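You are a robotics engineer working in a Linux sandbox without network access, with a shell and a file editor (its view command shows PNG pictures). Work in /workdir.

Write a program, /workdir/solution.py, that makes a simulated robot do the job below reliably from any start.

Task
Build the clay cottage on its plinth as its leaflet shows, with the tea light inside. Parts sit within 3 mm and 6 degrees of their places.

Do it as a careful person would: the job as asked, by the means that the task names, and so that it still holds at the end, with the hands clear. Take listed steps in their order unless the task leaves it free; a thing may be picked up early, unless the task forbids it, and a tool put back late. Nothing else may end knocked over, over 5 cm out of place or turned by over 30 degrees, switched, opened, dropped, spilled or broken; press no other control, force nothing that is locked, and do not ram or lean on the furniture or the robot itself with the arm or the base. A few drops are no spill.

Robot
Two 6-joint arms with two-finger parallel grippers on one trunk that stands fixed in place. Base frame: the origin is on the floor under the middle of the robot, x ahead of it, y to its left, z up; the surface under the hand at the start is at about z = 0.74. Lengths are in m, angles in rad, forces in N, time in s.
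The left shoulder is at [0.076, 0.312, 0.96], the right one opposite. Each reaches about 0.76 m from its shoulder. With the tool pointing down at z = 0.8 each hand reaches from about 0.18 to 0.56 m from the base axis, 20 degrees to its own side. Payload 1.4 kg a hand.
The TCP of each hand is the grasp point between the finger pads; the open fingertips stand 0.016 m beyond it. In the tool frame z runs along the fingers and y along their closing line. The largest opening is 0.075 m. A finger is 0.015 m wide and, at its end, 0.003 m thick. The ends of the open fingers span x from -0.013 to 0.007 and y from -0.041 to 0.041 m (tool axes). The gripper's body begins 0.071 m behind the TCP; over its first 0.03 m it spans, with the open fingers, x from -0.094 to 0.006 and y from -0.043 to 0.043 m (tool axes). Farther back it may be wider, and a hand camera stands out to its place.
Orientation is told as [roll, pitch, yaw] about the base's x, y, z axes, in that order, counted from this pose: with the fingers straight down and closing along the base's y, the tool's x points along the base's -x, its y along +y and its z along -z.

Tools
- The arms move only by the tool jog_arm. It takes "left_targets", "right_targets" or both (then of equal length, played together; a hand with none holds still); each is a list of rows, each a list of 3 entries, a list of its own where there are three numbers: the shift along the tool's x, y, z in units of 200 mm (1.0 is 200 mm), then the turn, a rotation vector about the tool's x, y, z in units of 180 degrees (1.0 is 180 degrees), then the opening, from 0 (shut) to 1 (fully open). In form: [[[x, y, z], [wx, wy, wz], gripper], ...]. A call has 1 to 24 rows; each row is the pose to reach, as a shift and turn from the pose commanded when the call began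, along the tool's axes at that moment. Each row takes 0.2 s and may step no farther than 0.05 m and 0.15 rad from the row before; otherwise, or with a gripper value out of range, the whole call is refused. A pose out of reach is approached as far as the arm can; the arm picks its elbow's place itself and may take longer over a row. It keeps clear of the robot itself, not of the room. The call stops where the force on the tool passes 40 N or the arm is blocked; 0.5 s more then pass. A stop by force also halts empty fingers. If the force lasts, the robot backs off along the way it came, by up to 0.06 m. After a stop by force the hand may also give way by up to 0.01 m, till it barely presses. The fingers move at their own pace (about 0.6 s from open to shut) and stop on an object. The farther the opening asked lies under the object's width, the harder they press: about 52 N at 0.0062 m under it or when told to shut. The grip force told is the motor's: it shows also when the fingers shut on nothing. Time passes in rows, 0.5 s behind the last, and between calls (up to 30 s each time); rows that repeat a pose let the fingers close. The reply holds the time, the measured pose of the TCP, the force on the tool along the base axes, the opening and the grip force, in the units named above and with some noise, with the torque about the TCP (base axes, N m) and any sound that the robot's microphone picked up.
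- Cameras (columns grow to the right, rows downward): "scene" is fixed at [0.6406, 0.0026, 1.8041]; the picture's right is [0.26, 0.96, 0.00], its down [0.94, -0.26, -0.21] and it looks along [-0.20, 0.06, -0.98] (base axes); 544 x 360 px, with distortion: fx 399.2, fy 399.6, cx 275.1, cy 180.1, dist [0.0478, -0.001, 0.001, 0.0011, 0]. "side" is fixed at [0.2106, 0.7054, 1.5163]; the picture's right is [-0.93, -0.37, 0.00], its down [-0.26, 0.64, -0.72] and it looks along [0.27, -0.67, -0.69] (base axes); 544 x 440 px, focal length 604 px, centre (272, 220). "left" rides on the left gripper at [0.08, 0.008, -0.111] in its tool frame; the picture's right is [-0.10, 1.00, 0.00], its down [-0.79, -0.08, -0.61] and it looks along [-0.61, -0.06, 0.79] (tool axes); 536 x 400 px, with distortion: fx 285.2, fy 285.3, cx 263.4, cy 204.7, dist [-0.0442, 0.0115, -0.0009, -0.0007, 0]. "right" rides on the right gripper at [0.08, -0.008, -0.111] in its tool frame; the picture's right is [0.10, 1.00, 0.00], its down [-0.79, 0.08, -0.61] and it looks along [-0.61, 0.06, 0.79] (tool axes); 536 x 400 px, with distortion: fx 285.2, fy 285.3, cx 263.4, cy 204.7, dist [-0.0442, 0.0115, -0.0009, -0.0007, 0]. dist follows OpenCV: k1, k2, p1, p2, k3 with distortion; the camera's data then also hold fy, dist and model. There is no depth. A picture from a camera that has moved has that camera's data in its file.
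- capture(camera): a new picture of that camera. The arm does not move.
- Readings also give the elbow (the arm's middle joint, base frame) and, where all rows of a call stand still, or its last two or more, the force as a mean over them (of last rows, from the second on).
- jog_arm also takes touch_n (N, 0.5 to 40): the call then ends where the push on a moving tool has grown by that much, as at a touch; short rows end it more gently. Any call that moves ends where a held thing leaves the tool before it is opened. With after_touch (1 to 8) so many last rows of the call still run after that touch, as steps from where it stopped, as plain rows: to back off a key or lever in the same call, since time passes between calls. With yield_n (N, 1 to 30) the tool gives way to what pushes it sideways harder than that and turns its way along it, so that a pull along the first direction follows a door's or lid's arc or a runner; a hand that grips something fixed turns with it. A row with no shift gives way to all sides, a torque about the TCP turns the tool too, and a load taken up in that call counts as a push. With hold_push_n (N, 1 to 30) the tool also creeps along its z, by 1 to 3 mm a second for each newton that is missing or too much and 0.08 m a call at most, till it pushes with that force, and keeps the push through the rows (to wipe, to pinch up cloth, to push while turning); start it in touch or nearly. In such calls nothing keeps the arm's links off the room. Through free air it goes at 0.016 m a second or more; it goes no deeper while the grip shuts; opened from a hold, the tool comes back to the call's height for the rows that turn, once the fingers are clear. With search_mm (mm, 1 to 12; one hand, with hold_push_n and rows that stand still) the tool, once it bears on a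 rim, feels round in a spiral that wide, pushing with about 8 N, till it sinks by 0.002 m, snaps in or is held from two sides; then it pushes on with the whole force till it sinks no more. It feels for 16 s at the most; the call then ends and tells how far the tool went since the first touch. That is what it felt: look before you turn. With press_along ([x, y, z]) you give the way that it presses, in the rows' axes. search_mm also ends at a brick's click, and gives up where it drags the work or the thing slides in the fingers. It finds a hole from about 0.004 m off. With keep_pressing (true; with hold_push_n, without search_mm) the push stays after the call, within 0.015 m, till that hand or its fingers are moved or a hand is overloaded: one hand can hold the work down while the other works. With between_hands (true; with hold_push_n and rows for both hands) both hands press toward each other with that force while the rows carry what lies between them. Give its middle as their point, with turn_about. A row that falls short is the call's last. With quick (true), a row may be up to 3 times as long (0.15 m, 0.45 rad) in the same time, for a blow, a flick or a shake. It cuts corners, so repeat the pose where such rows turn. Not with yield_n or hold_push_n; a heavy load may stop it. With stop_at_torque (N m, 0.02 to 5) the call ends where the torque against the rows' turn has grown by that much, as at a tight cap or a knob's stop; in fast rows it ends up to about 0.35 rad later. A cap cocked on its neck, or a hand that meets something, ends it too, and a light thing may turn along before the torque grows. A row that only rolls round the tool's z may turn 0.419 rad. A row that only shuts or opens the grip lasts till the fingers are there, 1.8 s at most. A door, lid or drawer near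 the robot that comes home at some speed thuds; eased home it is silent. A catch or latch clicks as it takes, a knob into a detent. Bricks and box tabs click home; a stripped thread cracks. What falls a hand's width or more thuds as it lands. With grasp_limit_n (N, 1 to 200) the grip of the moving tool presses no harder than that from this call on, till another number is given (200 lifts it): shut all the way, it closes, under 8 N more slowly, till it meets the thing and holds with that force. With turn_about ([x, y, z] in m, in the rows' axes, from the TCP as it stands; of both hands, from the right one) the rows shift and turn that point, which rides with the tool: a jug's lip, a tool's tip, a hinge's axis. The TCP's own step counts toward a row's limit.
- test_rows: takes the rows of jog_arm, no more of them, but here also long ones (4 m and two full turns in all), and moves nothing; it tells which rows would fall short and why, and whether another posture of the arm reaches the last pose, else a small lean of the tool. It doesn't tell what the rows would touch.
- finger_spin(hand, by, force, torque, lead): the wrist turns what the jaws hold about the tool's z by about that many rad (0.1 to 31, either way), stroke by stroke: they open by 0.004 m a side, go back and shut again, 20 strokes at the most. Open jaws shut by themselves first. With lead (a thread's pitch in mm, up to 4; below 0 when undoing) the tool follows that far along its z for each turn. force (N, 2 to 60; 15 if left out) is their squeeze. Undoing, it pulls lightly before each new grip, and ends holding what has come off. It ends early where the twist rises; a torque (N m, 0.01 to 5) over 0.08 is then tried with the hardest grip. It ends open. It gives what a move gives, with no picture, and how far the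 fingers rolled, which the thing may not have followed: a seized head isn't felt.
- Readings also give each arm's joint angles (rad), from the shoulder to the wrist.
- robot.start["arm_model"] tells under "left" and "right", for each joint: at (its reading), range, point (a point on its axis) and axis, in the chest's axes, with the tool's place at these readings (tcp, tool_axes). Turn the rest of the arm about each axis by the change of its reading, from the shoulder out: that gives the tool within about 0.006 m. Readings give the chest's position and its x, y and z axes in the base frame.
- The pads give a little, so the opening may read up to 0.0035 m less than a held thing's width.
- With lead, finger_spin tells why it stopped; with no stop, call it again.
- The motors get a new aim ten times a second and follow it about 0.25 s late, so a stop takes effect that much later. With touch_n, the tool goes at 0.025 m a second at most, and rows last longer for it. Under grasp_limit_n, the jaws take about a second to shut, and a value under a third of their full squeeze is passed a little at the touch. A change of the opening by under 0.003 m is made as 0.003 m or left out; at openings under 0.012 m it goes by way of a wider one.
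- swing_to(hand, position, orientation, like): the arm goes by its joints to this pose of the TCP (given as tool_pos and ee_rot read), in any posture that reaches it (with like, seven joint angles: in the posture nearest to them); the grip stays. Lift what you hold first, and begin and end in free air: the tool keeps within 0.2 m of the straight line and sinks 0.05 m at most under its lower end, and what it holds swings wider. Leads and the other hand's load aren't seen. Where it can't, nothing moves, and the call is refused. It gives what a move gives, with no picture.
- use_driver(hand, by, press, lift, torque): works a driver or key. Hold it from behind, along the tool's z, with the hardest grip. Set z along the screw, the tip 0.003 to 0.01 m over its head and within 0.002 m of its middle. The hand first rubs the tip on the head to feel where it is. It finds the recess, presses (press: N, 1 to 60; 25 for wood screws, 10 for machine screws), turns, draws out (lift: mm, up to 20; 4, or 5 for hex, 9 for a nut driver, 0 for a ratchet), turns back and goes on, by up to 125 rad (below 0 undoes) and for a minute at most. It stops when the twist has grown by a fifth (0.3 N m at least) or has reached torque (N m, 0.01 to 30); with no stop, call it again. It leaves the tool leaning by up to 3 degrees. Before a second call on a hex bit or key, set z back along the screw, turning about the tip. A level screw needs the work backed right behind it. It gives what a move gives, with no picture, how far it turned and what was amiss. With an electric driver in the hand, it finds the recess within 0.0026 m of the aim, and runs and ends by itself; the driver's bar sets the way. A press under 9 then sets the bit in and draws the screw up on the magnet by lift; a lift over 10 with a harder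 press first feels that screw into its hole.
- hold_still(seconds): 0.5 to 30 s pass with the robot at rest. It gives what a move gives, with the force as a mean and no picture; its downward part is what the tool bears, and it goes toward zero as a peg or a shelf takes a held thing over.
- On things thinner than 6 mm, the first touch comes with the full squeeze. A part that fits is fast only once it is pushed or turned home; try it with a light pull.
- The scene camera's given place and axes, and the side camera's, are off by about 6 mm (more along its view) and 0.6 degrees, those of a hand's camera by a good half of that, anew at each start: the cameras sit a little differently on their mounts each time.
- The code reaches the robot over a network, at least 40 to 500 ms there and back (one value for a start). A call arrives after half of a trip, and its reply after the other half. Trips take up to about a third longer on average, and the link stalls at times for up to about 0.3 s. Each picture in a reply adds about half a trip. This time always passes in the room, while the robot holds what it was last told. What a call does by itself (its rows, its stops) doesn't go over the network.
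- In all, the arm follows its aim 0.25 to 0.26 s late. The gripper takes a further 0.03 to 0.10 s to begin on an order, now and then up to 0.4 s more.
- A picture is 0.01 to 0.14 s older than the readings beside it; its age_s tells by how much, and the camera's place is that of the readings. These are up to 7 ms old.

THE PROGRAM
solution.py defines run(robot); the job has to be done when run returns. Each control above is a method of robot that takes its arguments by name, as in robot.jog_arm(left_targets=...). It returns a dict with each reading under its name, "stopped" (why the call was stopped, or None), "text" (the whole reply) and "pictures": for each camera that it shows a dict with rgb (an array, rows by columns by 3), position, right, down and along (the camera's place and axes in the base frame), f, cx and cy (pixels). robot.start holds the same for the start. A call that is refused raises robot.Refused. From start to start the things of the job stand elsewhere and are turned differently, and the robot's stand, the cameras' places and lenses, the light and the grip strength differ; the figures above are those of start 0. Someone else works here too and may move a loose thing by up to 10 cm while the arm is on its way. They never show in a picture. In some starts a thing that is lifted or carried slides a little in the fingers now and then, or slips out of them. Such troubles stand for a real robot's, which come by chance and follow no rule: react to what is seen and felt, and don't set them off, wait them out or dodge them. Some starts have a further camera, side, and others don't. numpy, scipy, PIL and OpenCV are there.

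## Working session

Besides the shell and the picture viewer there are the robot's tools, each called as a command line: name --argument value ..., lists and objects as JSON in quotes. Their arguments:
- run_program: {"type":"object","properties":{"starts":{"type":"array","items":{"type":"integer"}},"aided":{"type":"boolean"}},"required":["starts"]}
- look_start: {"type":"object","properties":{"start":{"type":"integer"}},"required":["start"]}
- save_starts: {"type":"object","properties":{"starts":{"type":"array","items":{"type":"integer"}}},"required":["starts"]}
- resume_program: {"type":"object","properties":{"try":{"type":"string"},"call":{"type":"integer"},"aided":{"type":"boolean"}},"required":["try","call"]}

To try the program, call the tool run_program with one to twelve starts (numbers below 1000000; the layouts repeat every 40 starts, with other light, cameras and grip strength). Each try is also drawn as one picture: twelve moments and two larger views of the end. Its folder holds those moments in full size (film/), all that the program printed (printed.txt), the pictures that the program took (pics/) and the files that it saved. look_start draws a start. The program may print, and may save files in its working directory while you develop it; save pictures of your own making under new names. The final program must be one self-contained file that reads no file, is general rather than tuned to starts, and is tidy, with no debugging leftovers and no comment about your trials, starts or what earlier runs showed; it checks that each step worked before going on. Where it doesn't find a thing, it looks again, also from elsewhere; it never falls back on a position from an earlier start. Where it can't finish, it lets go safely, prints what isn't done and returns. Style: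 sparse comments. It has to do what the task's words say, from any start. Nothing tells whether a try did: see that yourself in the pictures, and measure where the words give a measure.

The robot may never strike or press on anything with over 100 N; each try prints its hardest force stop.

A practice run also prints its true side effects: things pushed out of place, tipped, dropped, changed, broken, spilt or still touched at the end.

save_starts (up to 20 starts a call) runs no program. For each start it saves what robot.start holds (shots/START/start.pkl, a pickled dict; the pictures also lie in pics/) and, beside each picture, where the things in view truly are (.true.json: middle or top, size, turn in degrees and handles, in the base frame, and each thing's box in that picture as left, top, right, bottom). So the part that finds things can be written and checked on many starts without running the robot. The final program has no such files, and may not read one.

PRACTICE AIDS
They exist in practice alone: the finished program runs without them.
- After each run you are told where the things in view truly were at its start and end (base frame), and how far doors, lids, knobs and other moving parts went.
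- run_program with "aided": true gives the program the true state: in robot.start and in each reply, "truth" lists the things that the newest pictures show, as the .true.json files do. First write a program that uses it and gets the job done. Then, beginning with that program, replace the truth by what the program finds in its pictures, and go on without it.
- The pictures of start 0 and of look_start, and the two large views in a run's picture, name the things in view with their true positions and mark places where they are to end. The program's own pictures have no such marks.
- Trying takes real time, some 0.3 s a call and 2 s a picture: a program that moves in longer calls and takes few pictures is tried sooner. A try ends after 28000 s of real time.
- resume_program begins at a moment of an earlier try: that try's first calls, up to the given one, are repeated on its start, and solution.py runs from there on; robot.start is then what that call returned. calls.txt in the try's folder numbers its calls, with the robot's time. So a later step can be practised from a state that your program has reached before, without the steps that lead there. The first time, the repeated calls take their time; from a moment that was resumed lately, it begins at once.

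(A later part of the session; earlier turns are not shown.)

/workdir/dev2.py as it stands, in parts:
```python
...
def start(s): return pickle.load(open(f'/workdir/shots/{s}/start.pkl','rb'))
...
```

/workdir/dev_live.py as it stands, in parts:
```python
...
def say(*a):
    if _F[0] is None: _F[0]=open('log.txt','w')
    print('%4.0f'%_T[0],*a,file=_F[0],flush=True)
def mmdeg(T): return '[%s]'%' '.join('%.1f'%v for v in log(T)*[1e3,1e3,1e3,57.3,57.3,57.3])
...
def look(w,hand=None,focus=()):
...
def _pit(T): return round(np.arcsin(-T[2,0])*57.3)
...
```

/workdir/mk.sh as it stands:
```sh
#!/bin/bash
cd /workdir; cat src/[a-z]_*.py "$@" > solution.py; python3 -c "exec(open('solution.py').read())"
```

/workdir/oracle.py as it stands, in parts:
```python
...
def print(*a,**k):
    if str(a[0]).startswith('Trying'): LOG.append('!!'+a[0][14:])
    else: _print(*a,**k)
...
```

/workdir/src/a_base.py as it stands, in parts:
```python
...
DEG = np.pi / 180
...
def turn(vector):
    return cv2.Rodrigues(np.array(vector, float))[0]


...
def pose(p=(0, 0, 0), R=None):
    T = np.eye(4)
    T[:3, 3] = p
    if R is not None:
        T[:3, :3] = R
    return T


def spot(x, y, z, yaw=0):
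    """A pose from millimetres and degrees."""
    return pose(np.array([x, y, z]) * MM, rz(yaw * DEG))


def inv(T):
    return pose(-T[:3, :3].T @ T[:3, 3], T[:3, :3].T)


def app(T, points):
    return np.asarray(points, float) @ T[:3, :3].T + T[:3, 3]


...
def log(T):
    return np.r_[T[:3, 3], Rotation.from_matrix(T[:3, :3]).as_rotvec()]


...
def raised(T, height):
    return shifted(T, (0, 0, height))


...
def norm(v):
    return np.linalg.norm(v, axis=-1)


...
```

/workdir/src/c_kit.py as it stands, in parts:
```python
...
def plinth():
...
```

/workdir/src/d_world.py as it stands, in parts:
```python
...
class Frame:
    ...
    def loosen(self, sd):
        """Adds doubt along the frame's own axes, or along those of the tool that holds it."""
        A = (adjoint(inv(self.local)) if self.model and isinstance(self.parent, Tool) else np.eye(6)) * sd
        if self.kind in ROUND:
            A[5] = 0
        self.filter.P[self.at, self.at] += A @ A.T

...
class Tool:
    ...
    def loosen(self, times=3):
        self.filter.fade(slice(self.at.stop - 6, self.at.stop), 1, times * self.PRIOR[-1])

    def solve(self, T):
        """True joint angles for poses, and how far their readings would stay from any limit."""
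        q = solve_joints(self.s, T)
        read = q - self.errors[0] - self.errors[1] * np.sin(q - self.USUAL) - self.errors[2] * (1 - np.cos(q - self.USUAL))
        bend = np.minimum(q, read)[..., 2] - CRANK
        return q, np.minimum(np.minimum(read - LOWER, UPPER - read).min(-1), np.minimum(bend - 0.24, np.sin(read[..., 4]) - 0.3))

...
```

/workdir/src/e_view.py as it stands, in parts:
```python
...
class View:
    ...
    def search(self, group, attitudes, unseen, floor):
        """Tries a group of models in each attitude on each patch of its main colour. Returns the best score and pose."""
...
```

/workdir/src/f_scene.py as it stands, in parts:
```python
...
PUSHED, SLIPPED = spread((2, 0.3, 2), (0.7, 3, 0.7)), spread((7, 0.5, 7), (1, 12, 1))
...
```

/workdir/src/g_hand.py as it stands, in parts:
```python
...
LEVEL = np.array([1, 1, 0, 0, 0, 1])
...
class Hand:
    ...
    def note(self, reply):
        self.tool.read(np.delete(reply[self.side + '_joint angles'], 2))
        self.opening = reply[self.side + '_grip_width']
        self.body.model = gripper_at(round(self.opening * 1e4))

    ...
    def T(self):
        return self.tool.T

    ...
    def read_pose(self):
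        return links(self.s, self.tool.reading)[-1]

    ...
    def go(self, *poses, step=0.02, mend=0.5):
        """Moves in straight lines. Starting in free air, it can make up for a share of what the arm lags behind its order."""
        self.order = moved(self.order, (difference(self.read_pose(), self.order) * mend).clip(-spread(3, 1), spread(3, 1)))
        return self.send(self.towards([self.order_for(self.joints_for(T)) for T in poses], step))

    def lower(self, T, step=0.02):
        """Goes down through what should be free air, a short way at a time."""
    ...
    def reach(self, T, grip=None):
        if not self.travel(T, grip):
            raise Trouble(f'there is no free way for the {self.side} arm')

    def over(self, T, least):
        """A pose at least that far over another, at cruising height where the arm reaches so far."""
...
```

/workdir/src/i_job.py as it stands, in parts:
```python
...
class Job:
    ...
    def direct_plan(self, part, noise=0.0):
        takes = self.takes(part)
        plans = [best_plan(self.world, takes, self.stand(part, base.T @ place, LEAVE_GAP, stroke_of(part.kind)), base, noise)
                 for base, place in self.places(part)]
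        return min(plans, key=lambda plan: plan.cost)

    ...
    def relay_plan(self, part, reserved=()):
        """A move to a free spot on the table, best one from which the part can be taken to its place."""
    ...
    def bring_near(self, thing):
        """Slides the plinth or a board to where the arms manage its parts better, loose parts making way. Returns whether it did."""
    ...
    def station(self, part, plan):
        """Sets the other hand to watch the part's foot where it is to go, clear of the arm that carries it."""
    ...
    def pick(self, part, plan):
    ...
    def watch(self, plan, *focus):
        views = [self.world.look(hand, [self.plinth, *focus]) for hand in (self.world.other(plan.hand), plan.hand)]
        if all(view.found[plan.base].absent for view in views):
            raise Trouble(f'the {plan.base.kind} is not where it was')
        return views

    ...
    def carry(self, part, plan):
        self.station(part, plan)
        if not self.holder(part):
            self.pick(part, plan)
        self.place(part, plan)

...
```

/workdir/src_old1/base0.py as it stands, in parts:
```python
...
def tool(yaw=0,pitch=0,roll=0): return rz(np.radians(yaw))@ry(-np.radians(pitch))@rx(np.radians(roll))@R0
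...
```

```bash
cd /workdir; cat > ins.py <<'E'
import sys,re,glob
# per insertion: hover -> after push (second camera's estimate)
for d in sorted(glob.glob('/workdir/runs/%s*'%sys.argv[1])):
    cur=None
    for l in open(d+'/log.txt'):
        w=l.split()
        if len(w)<2: continue
        if w[1]=='PLACE': pitch=w[-1]
        if w[1]=='INSERT': cur=[];name=' '.join(w[2:])
        elif cur is not None and 'at[' in l: cur.append([float(x) for x in re.search(r'at\[([^\]]*)',l).group(1).split()])
        elif cur is not None and w[1] in('IN','TROUBLE'):
            if re.search(sys.argv[2],name):
                n=int(sys.argv[3]) if len(sys.argv)>3 else 9
                print(d.split('start')[-1],name,'p',pitch,w[1],' | '.join('%.1f %.1f %.0f y%.1f > %.1f %.1f %.1f'%(*a[:3],a[5],*b[:3]) for a,b in list(zip(cur[1::4],cur[3::4]))[:n]))
            cur=None
E
python3 ins.py 015 'gable' 4 | head -16; python3 ins.py 015 'wall.* 8' 4 | head -10;  python3 ins.py 015 'roof' 4 | head -8
```

```text
1 doorway gable 8 p 15 IN -1.3 -2.9 9 y0.1 > -0.4 -0.5 -0.0
1 window gable 8 p 30 IN -0.2 0.5 8 y-0.0 > 0.2 0.6 -0.3
10 doorway gable 8 p 22 IN 1.0 -2.2 11 y0.1 > 3.2 0.7 6.9 | -3.0 -1.2 14 y0.3 > 0.8 -1.2 7.6 | 3.2 2.5 12 y0.4 > 3.3 0.5 6.9 | -3.5 4.0 13 y0.1 > 0.0 0.6 -0.4
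10 window gable 8 p 60 IN -2.8 2.7 12 y0.2 > 2.3 3.5 7.8 | 1.6 2.5 11 y0.0 > 1.1 0.8 0.5
11 doorway gable 8 p 8 IN 1.5 -2.1 8 y-0.5 > -4.2 -2.3 8.1 | -1.8 1.9 12 y0.0 > -0.4 -0.5 0.1
11 window gable 8 p 8 TROUBLE 0.3 -1.4 14 y0.2 > 3.6 0.4 6.7 | -0.7 -0.8 14 y0.2 > -2.5 1.0 7.3 | 0.1 1.8 10 y0.1 > 3.9 0.3 7.1 | -3.1 2.7 14 y0.1 > 1.0 -0.1 6.7
11 window gable 8 p 8 IN 3.1 -2.8 16 y0.4 > 3.4 -2.0 8.6 | -0.8 -1.9 14 y-0.0 > -0.5 -1.5 7.8 | 1.2 5.5 11 y-0.3 > 3.8 4.7 8.4 | -2.1 2.7 14 y0.4 > 0.3 0.8 0.1
28 window gable 8 p 15 TROUBLE 1.7 -2.6 9 y-0.0 > 2.8 -0.3 7.4 | -2.4 -1.7 15 y0.1 > -0.0 -3.0 8.0 | -2.5 2.6 13 y0.0 > -2.8 -0.3 7.5 | 2.0 1.5 11 y-0.5 > 5.8 -0.2 6.9
28 window gable 8 p 15 TROUBLE -0.1 -3.7 10 y-0.1 > 3.9 -1.9 8.5 | -2.1 -3.3 15 y-0.1 > -0.2 -3.4 8.2 | -2.2 2.4 14 y0.3 > -2.1 2.3 8.0 | 3.2 1.1 14 y0.1 > 5.9 -0.3 7.0
28 window gable 8 p 15 IN 1.8 -1.1 10 y0.0 > 3.8 0.0 7.5 | -0.0 -3.8 15 y0.0 > -1.1 -2.6 8.2 | -0.6 0.9 15 y0.1 > -1.9 -0.3 7.6 | 1.4 3.6 12 y-0.2 > 3.6 3.0 8.7
28 doorway gable 8 p 30 IN 4.4 -4.2 10 y-0.3 > 0.1 -2.0 8.2 | 2.1 -2.3 13 y-0.1 > -0.5 -0.3 0.2
39 doorway gable 8 p 15 IN -1.3 -1.7 8 y0.4 > -0.9 -1.8 7.5 | -0.1 -2.6 15 y-0.0 > -0.2 -1.8 7.4 | 2.1 3.2 10 y0.2 > 1.1 0.2 0.2
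39 window gable 8 p 30 IN 3.2 4.6 13 y0.4 > 2.6 1.9 8.1 | -2.5 2.6 12 y-0.0 > -0.7 1.8 8.0 | 0.8 -2.7 9 y-0.4 > 4.7 -3.4 8.3 | -2.7 -3.4 14 y0.0 > 1.7 0.2 -0.6
5 doorway gable 8 p 15 TROUBLE 3.0 4.2 14 y-0.1 > 2.7 2.7 7.8 | -3.6 3.2 12 y0.0 > -1.9 -0.4 7.3 | -2.0 -2.2 11 y0.6 > 0.4 -1.9 7.2 | 1.9 -4.0 12 y0.3 > 4.9 0.0 6.7
5 doorway gable 0 p 15 IN 
6 window gable 8 p 15 TROUBLE 1.1 -3.5 9 y0.4 > -1.5 -2.0 7.5 | 4.3 -1.1 10 y-0.1 > -0.6 -3.3 7.7 | -4.0 0.3 16 y0.1 > -2.6 -0.5 6.3 | 2.3 0.0 15 y-0.3 > 1.8 -0.6 7.4
1 wall 1 8 p 29 IN 0.9 5.2 12 y-0.6 > -0.8 3.9 8.1 | 1.2 2.1 12 y0.0 > -0.3 2.2 7.8 | 0.7 0.6 12 y0.4 > -1.6 -0.1 0.5
1 wall 2 8 p 29 IN 0.2 5.0 12 y0.5 > 0.6 0.2 -0.6
10 wall 1 8 p 30 IN 0.3 -1.6 12 y-0.2 > -0.1 -2.1 7.5 | 0.2 -4.7 12 y0.1 > -0.8 -5.6 7.1 | 1.1 -1.1 12 y0.5 > 0.0 -2.5 7.4 | 0.1 -2.3 11 y-0.1 > -0.0 -0.2 -0.6
10 wall 2 8 p 30 IN 0.3 -2.2 13 y-0.0 > 0.4 -0.7 -0.4
11 wall 1 8 p 30 IN 0.6 -0.0 13 y-0.1 > -0.3 -2.4 7.3 | -1.4 -4.7 11 y-0.0 > -1.2 -0.3 -1.2
11 wall 2 8 p 30 TROUBLE -0.1 -2.9 11 y0.2 > 0.4 -2.8 6.7 | 0.0 -2.4 11 y-0.4 > 1.2 -4.2 7.3 | -0.6 -1.9 10 y0.1 > 0.5 -4.3 7.2 | 1.0 -2.6 11 y0.0 > 2.0 -4.9 7.1
11 wall 2 8 p 29 IN 0.1 -1.8 13 y-0.0 > 1.0 -2.2 7.0 | 1.6 1.5 11 y0.3 > 1.2 0.2 -0.8
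28 wall 2 8 p 30 IN 1.0 -1.2 15 y0.1 > 1.1 -0.3 0.2
28 wall 1 8 p 30 TROUBLE 0.4 -3.2 13 y-0.3 > -1.8 -3.5 9.3 | 1.0 -0.1 7 y0.6 > -1.2 -4.5 8.2 | 1.5 -3.4 10 y1.0 > -0.7 -4.1 7.7 | 1.2 -0.8 10 y0.4 > -0.9 -2.9 8.2
28 wall 1 8 p 31 IN -0.1 -4.8 14 y-0.1 > -0.9 -4.6 7.3 | -0.5 -0.5 10 y0.4 > -1.7 -4.8 8.2 | -0.0 -0.8 10 y-0.4 > -1.5 0.6 -0.5
1 roof 2 0 p 50 IN -2.6 1.6 5 y0.1 > -1.7 0.6 0.5
1 roof 1 0 p 30 TROUBLE 
1 roof 1 0 p 30 TROUBLE 
1 roof 1 0 p 31 TROUBLE 
1 roof 1 0 p 32 TROUBLE 
10 roof 1 0 p 17 IN -2.5 0.4 4 y-0.6 > 0.3 -0.3 0.5
10 roof 2 0 p 3 IN 2.0 0.2 6 y0.5 > 2.2 0.2 5.4 | 1.7 0.4 5 y0.5 > 2.0 0.4 5.3 | 1.7 0.6 5 y0.2 > 1.7 0.5 5.2 | -6.9 0.3 1 y0.2 > -5.6 -0.3 -0.3
11 roof 1 0 p 28 IN 0.2 2.5 7 y-0.0 > 0.2 1.5 4.5 | 0.2 0.7 5 y-0.1 > -0.3 3.0 4.2 | -0.2 0.7 4 y-0.0 > -0.1 4.3 4.4 | 0.0 1.1 4 y-0.0 > 0.1 2.1 4.1
```

```bash
cd /workdir; cat > exp_ins.py <<'E'

def _build(j):
    w=j.world;rng=np.random.default_rng(int(abs(w.robot.start['left_tool_pos'][0]+w.robot.start['right_tool_pos'][1])*1e4))
    j.get_bearings=None
    if j.bring_near(j.plinth): pass
    for name in ('wall 1','doorway gable','wall 2')[::1 if rng.random()<0.5 else -1][:2]:
        part=w[name];plan=j.direct_plan(part)
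        if plan.cost>5: say('SKIP',name,plan.cost);continue
        j.station(part,plan);j.pick(part,plan);j.focus,j.plan=part,plan
        hand=plan.hand;gable='gable' in name;L=0.038 if gable else 0.028
        say('EXP',name,'pitch',_pit(plan.base.T@plan.leave@plan.take))
        def goal(o): return plan.base.T@plan.leave@o@inv(part.local)
        def at(u,v,z,tip,lean,a,b):
            c=pose((a*L,b*0.004,0));return goal(spot(a*u,b*v,z)@c@pose(R=turn(np.array([-b*lean,a*tip,0])*DEG))@inv(c))
        def where(a,b):
            E=inv(plan.base.T@plan.leave)@part.T;c=np.array([a*L,b*0.004,0]);return (app(E,c)-c)*1e3*(a,b,1),E[2,3]*1e3
        hand.reach(hand.over(goal(spot(0,0,25)),0.006));j.watch(plan,plan.base)
        hand.lower(goal(spot(0,0,20)));j.watch(plan)
        for k in range(30):
            var=['T','S6','Q','S15','TL','QT'][k%6];a,b=rng.choice([-1,1],2)
            tip=(6 if var[0]!='Q' else 4*(var=='QT')) if gable else 0
            if var=='QT' and not gable: var='S10'
            lean={'S6':6,'S10':10,'S15':15,'TL':6}.get(var,0);u=-3 if tip else 0
            v0={'S6':-2.5,'S10':-2.5,'S15':-3,'TL':-0.7}.get(var,0)
            if hand.tool.solve(at(u,10,8,tip,lean,a,b))[1]<0.03: b=-b
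            if hand.tool.solve(at(u,10,8,tip,lean,a,b))[1]<0.03: a=-a
            try:
                hand.go(at(u,v0,16,tip,lean,a,b),step=0.01,mend=0.5*LEVEL);j.watch(plan);P0=w.plinth.T;L0=part.local
                hand.go(at(u,v0,12,tip,lean,a,b),step=0.008,mend=0.5*LEVEL)
                out=[where(a,b)[0].round(1).tolist()]
                if var[0]=='T':
                    bias=0;push=4*(var=='TL')
                    for n,d in enumerate([0,0.6,-0.6,0,1.2,-1.2,0.3,-0.3]):
                        v=v0+d-bias
                        hand.go(*[at(u,v,13,tip,lean,a,b)]*(2*(n>0)),at(u,v,3,tip,lean,a,b),*[at(u,v+push,1,tip,lean,a,b)]*(push>0),step=0.004,mend=0)
                        c=where(a,b)[0];out.append(c[1:].round(1).tolist());bias+=0.4*(c[1]-v-bias)
                        if c[2]<5.7: break
                elif var[0]=='S':
                    s={'S6':14,'S10':12,'S15':9}[var]
                    hand.go(at(u,v0,3,tip,lean,a,b),at(u,s,1,tip,lean,a,b),step=0.003,mend=0);out.append(where(a,b)[0].round(1).tolist())
                    hand.go(at(u,s/3,0,tip,0,a,b),at(u,0,-1,tip,0,a,b),step=0.005,mend=0);out.append(where(a,b)[0].round(1).tolist())
                else:
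                    t0=_T[0];r=hand.robot.jog_arm(**{hand.side+'_targets':[[[0,0,0],[0,0,0],0.0]]*3},hold_push_n=10,search_mm=5,press_along=(-hand.read_pose()[2,:3]).tolist())
                    hand.note(r);hand.order=hand.read_pose();out.append(where(a,b)[0].round(1).tolist())
                    say('  QTEXT %.0fs'%(_T[0]-t0),[l for l in r['text'].splitlines() if not l.startswith(('left','right','chest','t:'))])
                ok=where(a,b)[0][2]<5.7;fin=None
                if ok and tip and where(a,b)[1]>2.5:
                    hand.go(at(u,0,4,tip,0,a,b),at(3,0,4,tip,0,a,b),at(2.5,0,0,tip/2,0,a,b),at(0,0,-4,0,0,a,b),step=0.003,mend=0);fin=round(where(a,b)[1],1)
                part.loosen(PUSHED/2);w.look(hand,[w.plinth])
                say('RES',name[:4],var,ok,'fin',fin,'z %.1f'%where(a,b)[1],out,'slip',mmdeg(L0@inv(part.local)),'pl %.1f'%(norm((w.plinth.T-P0)[:2,3])*1e3))
                hand.go(raised(hand.T,0.014),step=0.006,mend=0)
            except Trouble as t:
                say('RES trouble',var,t)
                if not hand.held: return
                hand.go(raised(hand.T,0.02),step=0.006,mend=0)
        hand.go(raised(hand.T,0.03),mend=0)
        j.carry(part,j.relay_plan(part))
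Job.build=_build
Job.finish=lambda j:None
E
./mk.sh dev_live.py exp_ins.py; grep -n "RELAY" -A22 runs/015_start1/log.txt | sed -n 1,32p | cut -c1-170
```

```text
250: 786 RELAY roof 1
251- 800   #179 R   PL:185/0.96/0.99 r1:79/0.74/0.82
252- 800 GRASP roof 1 left cost 1.5 pitch 29 [615.  94. 739.] take [-3.  0. 24.]
253- 804   #180 L to[-39.6 11.5 -89.7 0.5 0.3 -0.3] lag[1.4 1.5 0.5] r1:238/0.83/0.97
254- 808   #181 L to[-21.7 0.4 -37.7 -0.3 0.2 -0.2] lag[ 1.3  1.  -1.3] r1:321/0.74/0.97
255- 810   #182 L to[-6.6 0.8 -14.7 -0.4 0.4 0.1] lag[-0.9  0.3 -5.6] r1:294/0.71/0.99
256- 813   #183 L to[-1.3 -1.3 -1.0 -0.1 -0.7 -0.3] lag[ 1.3 -0.8  1.8] PL:21/1.00/1.00 r1:248/0.69/0.97
257- 816   #184 L to[-0.5 -1.3 -1.3 -0.1 -0.5 0.0] lag[ 0.1 -0.7  1.3] PL:22/1.00/1.00 r1:249/0.69/0.97
258- 819   gripped 19.0 of 20.0
259- 823   #185 L  lag[ 0.6  1.7 -8.6] r1:250/0.70/0.98
260- 823 PLACE roof 1 in hand [-0.1 -0.1 -2.2 -0.0 0.6 -0.1] pitch 30
261- 833   #186 R   PL:188/0.92/1.00 r1:156/0.68/0.92
262- 833   #187 L  lag[-1.7 -0.2 -0.8] PL:266/0.89/1.00 r1:260/0.69/0.97
263- 833   #188 R   PL:189/0.93/0.99 r1:170/0.69/0.93
264- 833   #189 L  lag[-1.7 -0.2 -0.9] PL:264/0.87/0.99 r1:260/0.70/0.97
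265- 843   #190 R   PL:189/0.91/1.00 r1:218/0.80/0.96
266- 843   #191 L  lag[-1.8 -0.9  0.1] PL:218/0.90/1.00 r1:260/0.70/0.97
267- 843 INSERT roof 1 0
268- 846   #192 R   PL:187/0.91/1.00 r1:251/0.79/0.96
269- 846   #193 L  lag[-0.6 -1.9  0.4] PL:199/0.93/1.00 r1:258/0.70/0.98
270- 850   #194 R   PL:188/0.91/1.00 r1:249/0.85/0.96
271- 850   #195 L  lag[ 0.  -1.3  6.7] PL:194/0.92/1.00 r1:260/0.63/0.98
272- 854   #196 R   PL:187/0.92/1.00 r1:247/0.79/0.96
--
300: 908 RELAY roof 1
301- 916   #221 R   PL:446/0.98/1.00 r1:195/0.80/0.93
302- 916 PLACE roof 1 in hand [-0.1 -0.1 0.3 -0.3 0.1 -0.1] pitch 30
303- 920   #222 R   PL:446/0.97/1.00 r1:19/0.69/0.94
304- 920   #223 L  lag[2.2 0.8 3.3] PL:421/0.93/0.99 r1:256/0.69/0.97
305- 920   #224 R   PL:446/0.97/1.00 r1:28/0.49/0.90
306- 920   #225 L  lag[2.3 0.7 3.3] PL:418/0.94/1.00 r1:260/0.70/0.97
307- 920   #226 R   PL:446/0.98/1.00 r1:29/0.60/0.91
```

run_program --starts '[1,4,6,38]'

```text
start 1: the program ran to its end; ended at 592 s after 324 calls; force stops 0; side effects: none; picture: runs/016_start1/film.png
truly, at the start (base frame, m): cottage plinth middle [0.489, 0.015, 0.747], turned -82.0 degrees; doorway gable middle [0.576, 0.322, 0.789], turned -89.0 degrees; window gable middle [0.579, 0.218, 0.789], turned -89.0 degrees; side wall middle [0.521, 0.321, 0.773], turned -89.0 degrees; side wall middle [0.524, 0.217, 0.773], turned -89.0 degrees; clay door middle [0.469, 0.215, 0.768], turned -89.0 degrees; clay fence middle [0.466, 0.319, 0.763], turned -89.0 degrees; roof half middle [0.642, 0.065, 0.752], turned 9.0 degrees; roof half middle [0.577, -0.198, 0.752], turned -140.0 degrees; roof ridge middle [0.376, -0.176, 0.756], turned -106.0 degrees; chimney middle [0.363, -0.221, 0.763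], turned -106.0 degrees; poplar tree middle [0.351, -0.264, 0.78], turned -106.0 degrees; round tree middle [0.338, -0.307, 0.766], turned -106.0 degrees; battery tea light middle [0.348, -0.035, 0.758], turned 27.0 degrees; peg board middle [0.358, -0.24, 0.747], turned -106.0 degrees; slotted board middle [0.523, 0.269, 0.747], turned -89.0 degrees
truly, at the end (base frame, m): cottage plinth middle [0.461, 0.042, 0.747], turned -85.0 degrees; doorway gable middle [0.569, 0.322, 0.789], turned -89.0 degrees; window gable middle [0.571, 0.217, 0.789], turned -89.0 degrees; side wall middle [0.389, 0.169, 0.767], turned -124.0 degrees; side wall middle [0.524, 0.217, 0.773], turned -89.0 degrees; clay door middle [0.469, 0.215, 0.768], turned -89.0 degrees; clay fence middle [0.466, 0.319, 0.763], turned -89.0 degrees; roof half middle [0.642, 0.065, 0.752], turned 9.0 degrees; roof half middle [0.577, -0.198, 0.752], turned -140.0 degrees; roof ridge middle [0.376, -0.176, 0.756], turned -106.0 degrees; chimney middle [0.363, -0.221, 0.763], turned -106.0 degrees; poplar tree middle [0.351, -0.264, 0.78], turned -106.0 degrees; round tree middle [0.338, -0.307, 0.766], turned -106.0 degrees; battery tea light middle [0.348, -0.035, 0.758], turned 27.0 degrees; slotted board middle [0.523, 0.269, 0.747], turned -89.0 degrees; peg board middle [0.358, -0.24, 0.747], turned -106.0 degrees
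^^^^^^^^
  File "solution.py", line 1859, in grasp
    hand.lower(part.T @ plan.take, 0.008)
    ~~~~~~~~~~^^^^^^^^^^^^^^^^^^^^^^^^^^^
  File "solution.py", line 1383, in lower
    raise Trouble(f'the {self.side} hand came down on something')
<run_path>.Trouble: the left hand came down on something

start 4: the program ran to its end; ended at 1106 s after 642 calls; force stops 0; side effects: none; picture: runs/016_start4/film.png
truly, at the start (base frame, m): cottage plinth middle [0.431, 0.072, 0.747], turned 100.0 degrees; doorway gable middle [0.532, 0.369, 0.789], turned -92.0 degrees; window gable middle [0.528, 0.265, 0.789], turned -92.0 degrees; side wall middle [0.477, 0.371, 0.773], turned -92.0 degrees; side wall middle [0.473, 0.267, 0.773], turned -92.0 degrees; clay door middle [0.418, 0.269, 0.768], turned -92.0 degrees; clay fence middle [0.423, 0.373, 0.763], turned -92.0 degrees; roof half middle [0.299, 0.012, 0.752], turned -178.0 degrees; roof half middle [0.593, -0.165, 0.752], turned -17.0 degrees; roof ridge middle [0.408, -0.125, 0.756], turned -113.0 degrees; chimney middle [0.39, -0.169, 0.763], turned -113.0 degrees; poplar tree middle [0.373, -0.21, 0.78], turned -113.0 degrees; round tree middle [0.355, -0.252, 0.766], turned -113.0 degrees; battery tea light middle [0.313, 0.243, 0.758], turned -27.0 degrees; peg board middle [0.382, -0.187, 0.747], turned -113.0 degrees; slotted board middle [0.475, 0.319, 0.747], turned -92.0 degrees
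truly, at the end (base frame, m): cottage plinth middle [0.429, 0.073, 0.747], turned 88.0 degrees; doorway gable middle [0.3, 0.33, 0.783], turned 24.0 degrees; window gable middle [0.528, 0.265, 0.789], turned -92.0 degrees; side wall middle [0.477, 0.371, 0.773], turned -92.0 degrees; side wall middle [0.283, 0.105, 0.767], turned 158.0 degrees; clay door middle [0.418, 0.269, 0.768], turned -92.0 degrees; clay fence middle [0.422, 0.373, 0.763], turned -92.0 degrees; roof half middle [0.299, 0.012, 0.752], turned -178.0 degrees; roof half middle [0.593, -0.165, 0.752], turned -17.0 degrees; roof ridge middle [0.408, -0.125, 0.756], turned -113.0 degrees; chimney middle [0.39, -0.169, 0.763], turned -113.0 degrees; poplar tree middle [0.373, -0.21, 0.78], turned -113.0 degrees; round tree middle [0.355, -0.252, 0.766], turned -113.0 degrees; battery tea light middle [0.313, 0.243, 0.758], turned -27.0 degrees; slotted board middle [0.475, 0.319, 0.747], turned -92.0 degrees; peg board middle [0.382, -0.187, 0.747], turned -113.0 degrees

start 6: the program ran to its end; ended at 536 s after 305 calls; force stops 0; side effects: ct side0 is still touched; picture: runs/016_start6/film.png
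truly, at the start (base frame, m): cottage plinth middle [0.435, 0.06, 0.747], turned -85.0 degrees; doorway gable middle [0.486, 0.35, 0.789], turned -98.0 degrees; window gable middle [0.471, 0.247, 0.789], turned -98.0 degrees; side wall middle [0.432, 0.358, 0.773], turned -98.0 degrees; side wall middle [0.417, 0.255, 0.773], turned -98.0 degrees; clay door middle [0.362, 0.263, 0.768], turned -98.0 degrees; clay fence middle [0.377, 0.365, 0.763], turned -98.0 degrees; roof half middle [0.587, -0.118, 0.752], turned 7.0 degrees; roof half middle [0.473, -0.241, 0.752], turned -148.0 degrees; roof ridge middle [0.319, -0.121, 0.756], turned -82.0 degrees; chimney middle [0.325, -0.168, 0.763], turned -82.0 degrees; poplar tree middle [0.331, -0.213, 0.78], turned -82.0 degrees; round tree middle [0.338, -0.257, 0.766], turned -82.0 degrees; battery tea light middle [0.581, 0.144, 0.758], turned -19.0 degrees; slotted board middle [0.424, 0.306, 0.747], turned -98.0 degrees; peg board middle [0.328, -0.188, 0.747], turned -82.0 degrees
truly, at the end (base frame, m): cottage plinth middle [0.398, 0.081, 0.747], turned -143.0 degrees; doorway gable middle [0.486, 0.35, 0.789], turned -98.0 degrees; window gable middle [0.471, 0.247, 0.789], turned -98.0 degrees; side wall middle [0.303, 0.018, 0.781], turned 49.0 degrees; side wall middle [0.417, 0.255, 0.773], turned -98.0 degrees; clay door middle [0.362, 0.262, 0.768], turned -98.0 degrees; clay fence middle [0.377, 0.365, 0.763], turned -98.0 degrees; roof half middle [0.587, -0.118, 0.752], turned 7.0 degrees; roof half middle [0.473, -0.241, 0.752], turned -148.0 degrees; roof ridge middle [0.319, -0.121, 0.756], turned -82.0 degrees; chimney middle [0.325, -0.168, 0.763], turned -82.0 degrees; poplar tree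 middle [0.331, -0.213, 0.78], turned -82.0 degrees; round tree middle [0.338, -0.257, 0.766], turned -82.0 degrees; battery tea light middle [0.581, 0.144, 0.758], turned -19.0 degrees; peg board middle [0.328, -0.188, 0.747], turned -82.0 degrees; sunflower dial middle [0.489, -0.415, 0.749], turned -80.0 degrees
          ~^^^^^^^^^^
  File "solution.py", line 1994, in insert
    hand.lower(goal(hover), 0.008)
    ~~~~~~~~~~^^^^^^^^^^^^^^^^^^^^
  File "solution.py", line 1383, in lower
    raise Trouble(f'the {self.side} hand came down on something')
<run_path>.Trouble: the left hand came down on something

start 38: the program ran to its end; ended at 448 s after 283 calls; force stops 0; side effects: ct side1 is still touched; picture: runs/016_start38/film.png
truly, at the start (base frame, m): cottage plinth middle [0.367, 0.064, 0.747], turned 83.0 degrees; doorway gable middle [0.474, 0.376, 0.789], turned -77.0 degrees; window gable middle [0.498, 0.274, 0.789], turned -77.0 degrees; side wall middle [0.421, 0.363, 0.773], turned -77.0 degrees; side wall middle [0.444, 0.262, 0.773], turned -77.0 degrees; clay door middle [0.391, 0.249, 0.768], turned -77.0 degrees; clay fence middle [0.367, 0.35, 0.763], turned -77.0 degrees; roof half middle [0.559, -0.204, 0.752], turned 107.0 degrees; roof half middle [0.442, -0.173, 0.752], turned 177.0 degrees; roof ridge middle [0.309, -0.119, 0.756], turned -89.0 degrees; chimney middle [0.309, -0.166, 0.763], turned -89.0 degrees; poplar tree middle [0.31, -0.211, 0.78], turned -89.0 degrees; round tree middle [0.31, -0.256, 0.766], turned -89.0 degrees; battery tea light middle [0.234, 0.114, 0.758], turned 120.0 degrees; peg board middle [0.31, -0.186, 0.747], turned -89.0 degrees; slotted board middle [0.433, 0.312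, 0.747], turned -77.0 degrees
truly, at the end (base frame, m): cottage plinth middle [0.362, 0.067, 0.747], turned 74.0 degrees; doorway gable middle [0.474, 0.376, 0.789], turned -77.0 degrees; window gable middle [0.498, 0.274, 0.789], turned -77.0 degrees; side wall middle [0.421, 0.363, 0.773], turned -77.0 degrees; side wall middle [0.342, 0.034, 0.773], turned -16.0 degrees; clay door middle [0.391, 0.249, 0.768], turned -77.0 degrees; clay fence middle [0.367, 0.35, 0.763], turned -77.0 degrees; roof half middle [0.559, -0.204, 0.752], turned 107.0 degrees; roof half middle [0.442, -0.173, 0.752], turned 177.0 degrees; roof ridge middle [0.309, -0.119, 0.756], turned -89.0 degrees; chimney middle [0.309, -0.166, 0.763], turned -89.0 degrees; poplar tree middle [0.31, -0.211, 0.78], turned -89.0 degrees; round tree middle [0.31, -0.256, 0.766], turned -89.0 degrees; battery tea light middle [0.234, 0.114, 0.758], turned 120.0 degrees; peg board middle [0.31, -0.186, 0.747], turned -89.0 degrees; slotted board middle [0.433, 0.312, 0.747], turned -77.0 degrees
wards([self.order_for(self.joints_for(T)) for T in poses], step))
           ~~~~~~~~~^^^^^^^^^^^^^^^^^^^^^^^^^^^^^^^^^^^^^^^^^^^^^^^^^^^^^^^^^^^^^^^^^^^^^^^^^
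  File "solution.py", line 1355, in send
    raise Trouble(f'the {self.side} arm was stopped')
<run_path>.Trouble: the left arm was stopped
```

```bash
cd /workdir; for s in 4 38; do grep -h "RES\|EXP" runs/016_start$s/log.txt | sed 's/, /,/g; s/slip \[\([^ ]*\) [^ ]* \([^ ]*\) [^ ]* \([^ ]*\) [^]]*\]/slip \1 \2 \3/' | cut -c10-190 | head -$([ $s = 4 ] && echo 50 || echo 14); done; grep -h QTEXT runs/016*/log.txt | sed 's/[0-9.]\+/N/g' | cut -c5-330 | sort | uniq -c | sort -rn | head -5
```

```text
wall 2 pitch 8
wall T True fin None z 4.1 [[1.1,0.6,13.2],[0.3,5.0]] slip 0.3 -0.7 -0.1 pl 0.1
wall S6 True fin None z -1.2 [[-0.3,-2.5,12.0],[1.7,1.5,2.3],[2.7,1.2,-0.7]] slip 0.3 -0.7 0.0 pl 0.1
wall Q False fin None z 6.6 [[-1.4,-0.8,10.0],[0.2,-5.2,5.8]] slip 0.3 -0.6 -0.1 pl 0.1
wall S15 False fin None z 6.8 [[-1.4,-5.0,5.5],[-2.9,-3.1,4.8],[-3.5,-2.8,6.2]] slip 0.3 -0.7 -0.1 pl 0.1
wall TL False fin None z 7.2 [[-4.2,3.4,7.5],[3.9,7.1],[4.4,6.4],[4.2,6.4],[3.7,6.3],[4.6,7.3],[3.7,6.8],[2.7,6.5],[2.7,6.4]] slip 0.6 -1.4 -0.8 pl 0.1
wall S10 False fin None z 6.8 [[-2.2,-3.3,5.7],[-2.5,-2.2,4.9],[-2.0,-2.8,6.4]] slip 0.4 -0.8 -0.1 pl 0.0
wall T False fin None z 6.9 [[-3.0,-3.3,7.3],[-2.8,6.1],[-2.9,6.9],[-2.7,6.9],[-3.2,6.2],[-3.3,6.3],[-2.6,5.8],[-2.5,6.3],[-2.4,6.1]] slip 0.4 -0.8 -0.3 pl 0.1
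wall S6 False fin None z 6.9 [[-1.8,2.5,7.4],[-0.4,4.0,6.4],[-1.3,3.1,6.3]] slip 0.4 -0.7 -0.2 pl 0.0
wall Q False fin None z 7.0 [[-0.5,-2.3,7.3],[-1.0,-2.9,7.6]] slip 0.5 -1.1 -0.3 pl 0.0
wall S15 False fin None z 6.8 [[-1.7,2.3,6.3],[-1.0,3.4,6.3],[0.2,3.8,6.2]] slip 0.3 -0.6 -0.2 pl 0.0
wall TL False fin None z 6.9 [[0.8,2.3,7.0],[2.6,6.7],[3.5,6.9],[3.4,6.8],[2.8,6.4],[3.4,6.4],[3.6,6.4],[2.9,6.0],[3.0,6.4]] slip 0.3 -0.4 -0.1 pl 0.0
wall S10 False fin None z 6.8 [[-0.1,-3.5,6.3],[-1.4,-1.9,5.0],[-1.6,-2.6,6.6]] slip 0.4 -0.8 -0.0 pl 0.0
wall T False fin None z 6.9 [[1.7,-2.5,7.6],[-3.6,7.6],[-3.0,7.6],[-2.4,7.2],[-3.1,7.5],[-2.9,7.2],[-3.6,7.2],[-3.0,6.9],[-2.6,6.9]] slip 0.3 -0.8 -0.3 pl 0.0
wall S6 False fin None z 6.9 [[1.4,-3.1,7.1],[3.2,-2.7,7.6],[2.3,-1.7,6.8]] slip 0.3 -0.8 -0.1 pl 0.0
wall Q True fin None z -0.4 [[2.5,-2.6,8.2],[0.4,-3.0,1.7]] slip 0.4 -0.7 -0.1 pl 0.0
wall S15 True fin None z -0.8 [[-1.5,-0.8,8.9],[-3.4,-2.0,5.2],[-4.7,0.5,-0.3]] slip 0.0 -0.3 -0.3 pl 0.0
wall TL True fin None z 0.3 [[-1.0,0.1,9.2],[-0.7,1.7]] slip 0.3 -0.6 -0.1 pl 0.0
wall S10 True fin None z -1.2 [[1.0,-1.8,11.2],[0.2,0.9,1.4],[-0.6,1.0,-0.4]] slip 0.4 -0.5 0.1 pl 0.0
wall T True fin None z 5.4 [[0.1,-1.0,9.8],[0.8,6.4],[0.8,5.6]] slip 0.3 -0.6 -0.2 pl 0.0
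wall S6 True fin None z -0.8 [[0.8,-1.8,7.6],[3.9,0.8,6.2],[4.3,-0.3,0.4]] slip 0.0 -0.3 -0.3 pl 0.0
wall Q True fin None z -0.9 [[-0.5,-0.8,8.1],[-2.3,0.3,-1.5]] slip 0.3 -0.6 -0.2 pl 0.0
wall S15 True fin None z -1.0 [[2.2,-1.7,-0.9],[2.3,-0.9,-2.1],[2.1,0.1,-0.7]] slip -0.0 -0.0 -0.2 pl 0.0
wall TL True fin None z -1.1 [[-2.2,-0.4,-1.6],[-0.9,-2.1]] slip 0.0 -0.1 -0.0 pl 0.0
wall S10 True fin None z -1.2 [[-1.4,-1.7,-1.1],[-2.4,0.0,-2.3],[-2.2,1.0,-1.8]] slip 0.1 -0.2 -0.1 pl 0.0
wall T True fin None z -1.2 [[-2.2,0.7,-0.7],[0.5,-1.5]] slip 0.3 -0.4 0.0 pl 0.0
wall S6 True fin None z -0.9 [[-2.1,-1.0,-1.5],[-1.9,0.4,-2.0],[-0.3,1.3,-1.4]] slip -0.1 0.0 -0.2 pl 0.0
wall Q True fin None z -1.1 [[-1.4,-0.5,-1.0],[-1.9,-0.8,-2.1]] slip 0.2 -0.3 0.0 pl 0.0
wall S15 True fin None z -1.2 [[-2.1,-1.6,-1.3],[-2.2,-0.6,-1.7],[-0.4,1.8,-1.3]] slip 0.0 -0.1 -0.1 pl 0.0
wall TL True fin None z -0.7 [[-1.8,-0.8,-0.7],[-0.2,-1.8]] slip 0.2 -0.3 0.1 pl 0.0
wall S10 True fin None z -1.2 [[2.4,-1.7,-0.7],[2.0,-0.4,-1.3],[-0.0,1.8,-1.4]] slip -0.1 -0.0 -0.2 pl 0.0
doorway gable pitch 8
door T True fin 1.6 z -0.5 [[-2.8,-1.0,10.1],[0.6,2.2]] slip 0.5 -1.2 1.0 pl 0.1
door S6 False fin None z 10.7 [[-4.4,-1.4,9.5],[-4.7,-2.6,7.3],[-3.4,-2.6,7.6]] slip 0.2 -0.7 -0.1 pl 0.0
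door Q True fin None z -0.9 [[-0.8,1.2,11.6],[-1.2,0.8,-0.2]] slip 0.3 -0.7 0.8 pl 0.0
door S15 True fin None z 1.3 [[-2.1,-2.4,-1.0],[-3.9,-1.5,-1.9],[-4.2,0.4,-2.0]] slip 0.4 -0.4 -0.3 pl 0.1
door TL True fin None z 2.0 [[-2.4,-0.0,-0.1],[-0.7,-1.5]] slip 0.5 -1.3 0.8 pl 0.0
door QT True fin None z 0.4 [[-1.6,0.3,-0.1],[-2.0,-0.2,-1.2]] slip 0.4 -1.1 0.8 pl 0.0
door T True fin None z 1.9 [[-1.4,0.5,-0.5],[0.9,-0.9]] slip 0.5 -1.3 0.8 pl 0.0
door S6 True fin -1.0 z -1.0 [[-1.9,-0.8,-0.9],[-3.0,-0.8,-0.8],[-3.6,-0.8,-0.8]] slip 0.4 -0.7 0.7 pl 0.0
door Q True fin None z -0.8 [[2.1,-0.4,-0.2],[2.1,-1.0,-0.2]] slip 0.3 -0.6 0.6 pl 0.1
door S15 True fin -0.3 z -0.5 [[0.5,-2.9,0.4],[0.6,-3.1,-0.4],[1.0,-1.1,-0.7]] slip 0.1 -0.6 1.1 pl 0.1
door TL True fin -0.6 z -0.9 [[0.7,-0.8,-0.4],[-1.9,-0.1]] slip 0.3 -0.6 0.8 pl 0.1
door QT True fin None z 0.3 [[0.6,-1.0,-0.2],[1.9,-1.4,-0.3]] slip 0.3 -0.7 0.6 pl 0.1
door T True fin 0.2 z -0.7 [[-0.9,-0.7,0.1],[-1.1,-0.3]] slip 0.5 -1.4 0.8 pl 0.1
door S6 True fin -0.2 z -0.6 [[0.1,-1.0,-0.5],[-0.0,-1.6,-0.5],[0.9,-2.2,-0.0]] slip 0.3 -0.8 0.7 pl 0.2
door Q True fin None z -0.8 [[-1.2,1.1,0.4],[-1.0,1.9,-0.3]] slip 0.3 -0.7 0.6 pl 0.2
door S15 True fin 0.2 z -0.5 [[-0.2,-2.8,-0.5],[-0.9,-3.6,-1.1],[0.1,-1.8,-1.1]] slip 0.1 -0.4 1.4 pl 0.4
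door TL True fin None z 1.6 [[0.9,-1.1,-2.5],[-2.0,-1.4]] slip 0.4 0.0 1.1 pl 0.1
door QT True fin None z 0.6 [[0.8,-0.8,-1.4],[0.6,-1.8,-1.5]] slip -0.2 -0.7 2.3 pl 0.2
wall 2 pitch 7
wall T True fin None z 5.0 [[-0.9,0.3,13.0],[0.7,5.4]] slip 0.2 -0.3 -0.1 pl 0.0
wall S6 True fin None z -0.7 [[-0.2,-1.7,9.8],[1.9,0.9,5.1],[1.6,0.5,-0.8]] slip -0.2 0.1 -0.3 pl 0.1
wall Q True fin None z -0.9 [[-1.1,-1.6,8.3],[1.7,-0.8,-0.3]] slip 0.3 -0.3 -0.1 pl 0.0
wall S15 True fin None z -0.9 [[-0.3,-2.6,7.5],[1.9,-1.9,4.5],[2.5,0.3,-1.1]] slip -0.2 0.0 -0.4 pl 0.1
wall TL True fin None z 6.5 [[-1.6,-1.1,11.4],[0.4,5.6]] slip 0.0 -0.1 0.1 pl 0.1
wall S10 True fin None z -0.7 [[0.4,-2.5,9.2],[-2.0,-1.3,5.0],[-2.1,0.5,-1.6]] slip -0.4 0.3 -0.5 pl 0.0
wall T True fin None z 3.5 [[0.8,-0.1,9.2],[2.2,6.9],[1.1,6.7],[-0.4,3.6]] slip 0.1 -0.3 -0.1 pl 0.0
wall S6 True fin None z -1.1 [[2.0,-1.2,12.3],[-1.0,-0.4,0.5],[-0.2,0.1,-0.1]] slip 0.2 -0.2 0.0 pl 0.0
wall Q False fin None z 6.8 [[0.8,-0.7,11.0],[2.0,-1.4,5.9]] slip 0.0 -0.1 -0.2 pl 0.0
wall S15 True fin None z -0.9 [[0.6,-0.8,0.8],[1.1,-0.1,-1.5],[1.4,1.1,-2.7]] slip -0.4 0.4 -0.2 pl 0.0
wall TL True fin None z -0.9 [[-2.2,-0.1,-1.9],[-0.8,-3.3]] slip -0.4 0.4 -0.4 pl 0.0
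wall S10 True fin None z -0.6 [[1.3,0.2,-1.5],[1.6,1.0,-2.5],[1.2,0.7,-2.1]] slip -0.4 0.5 -0.3 pl 0.0
wall T True fin None z -0.9 [[-2.2,-0.7,-0.8],[-0.7,-1.8]] slip -0.3 0.3 -0.2 pl 0.0
      9  QTEXT Ns ['the left tool went since the first touch: [N, N, -N]']
      6  QTEXT Ns ['the left tool went since the first touch: [N, N, N]']
      4  QTEXT Ns ['the left tool went since the first touch: [N, -N, -N]']
      3  QTEXT Ns ['the left tool went since the first touch: [N, -N, N]']
      2  QTEXT Ns ['the left tool went since the first touch: [-N, N, -N]']
```

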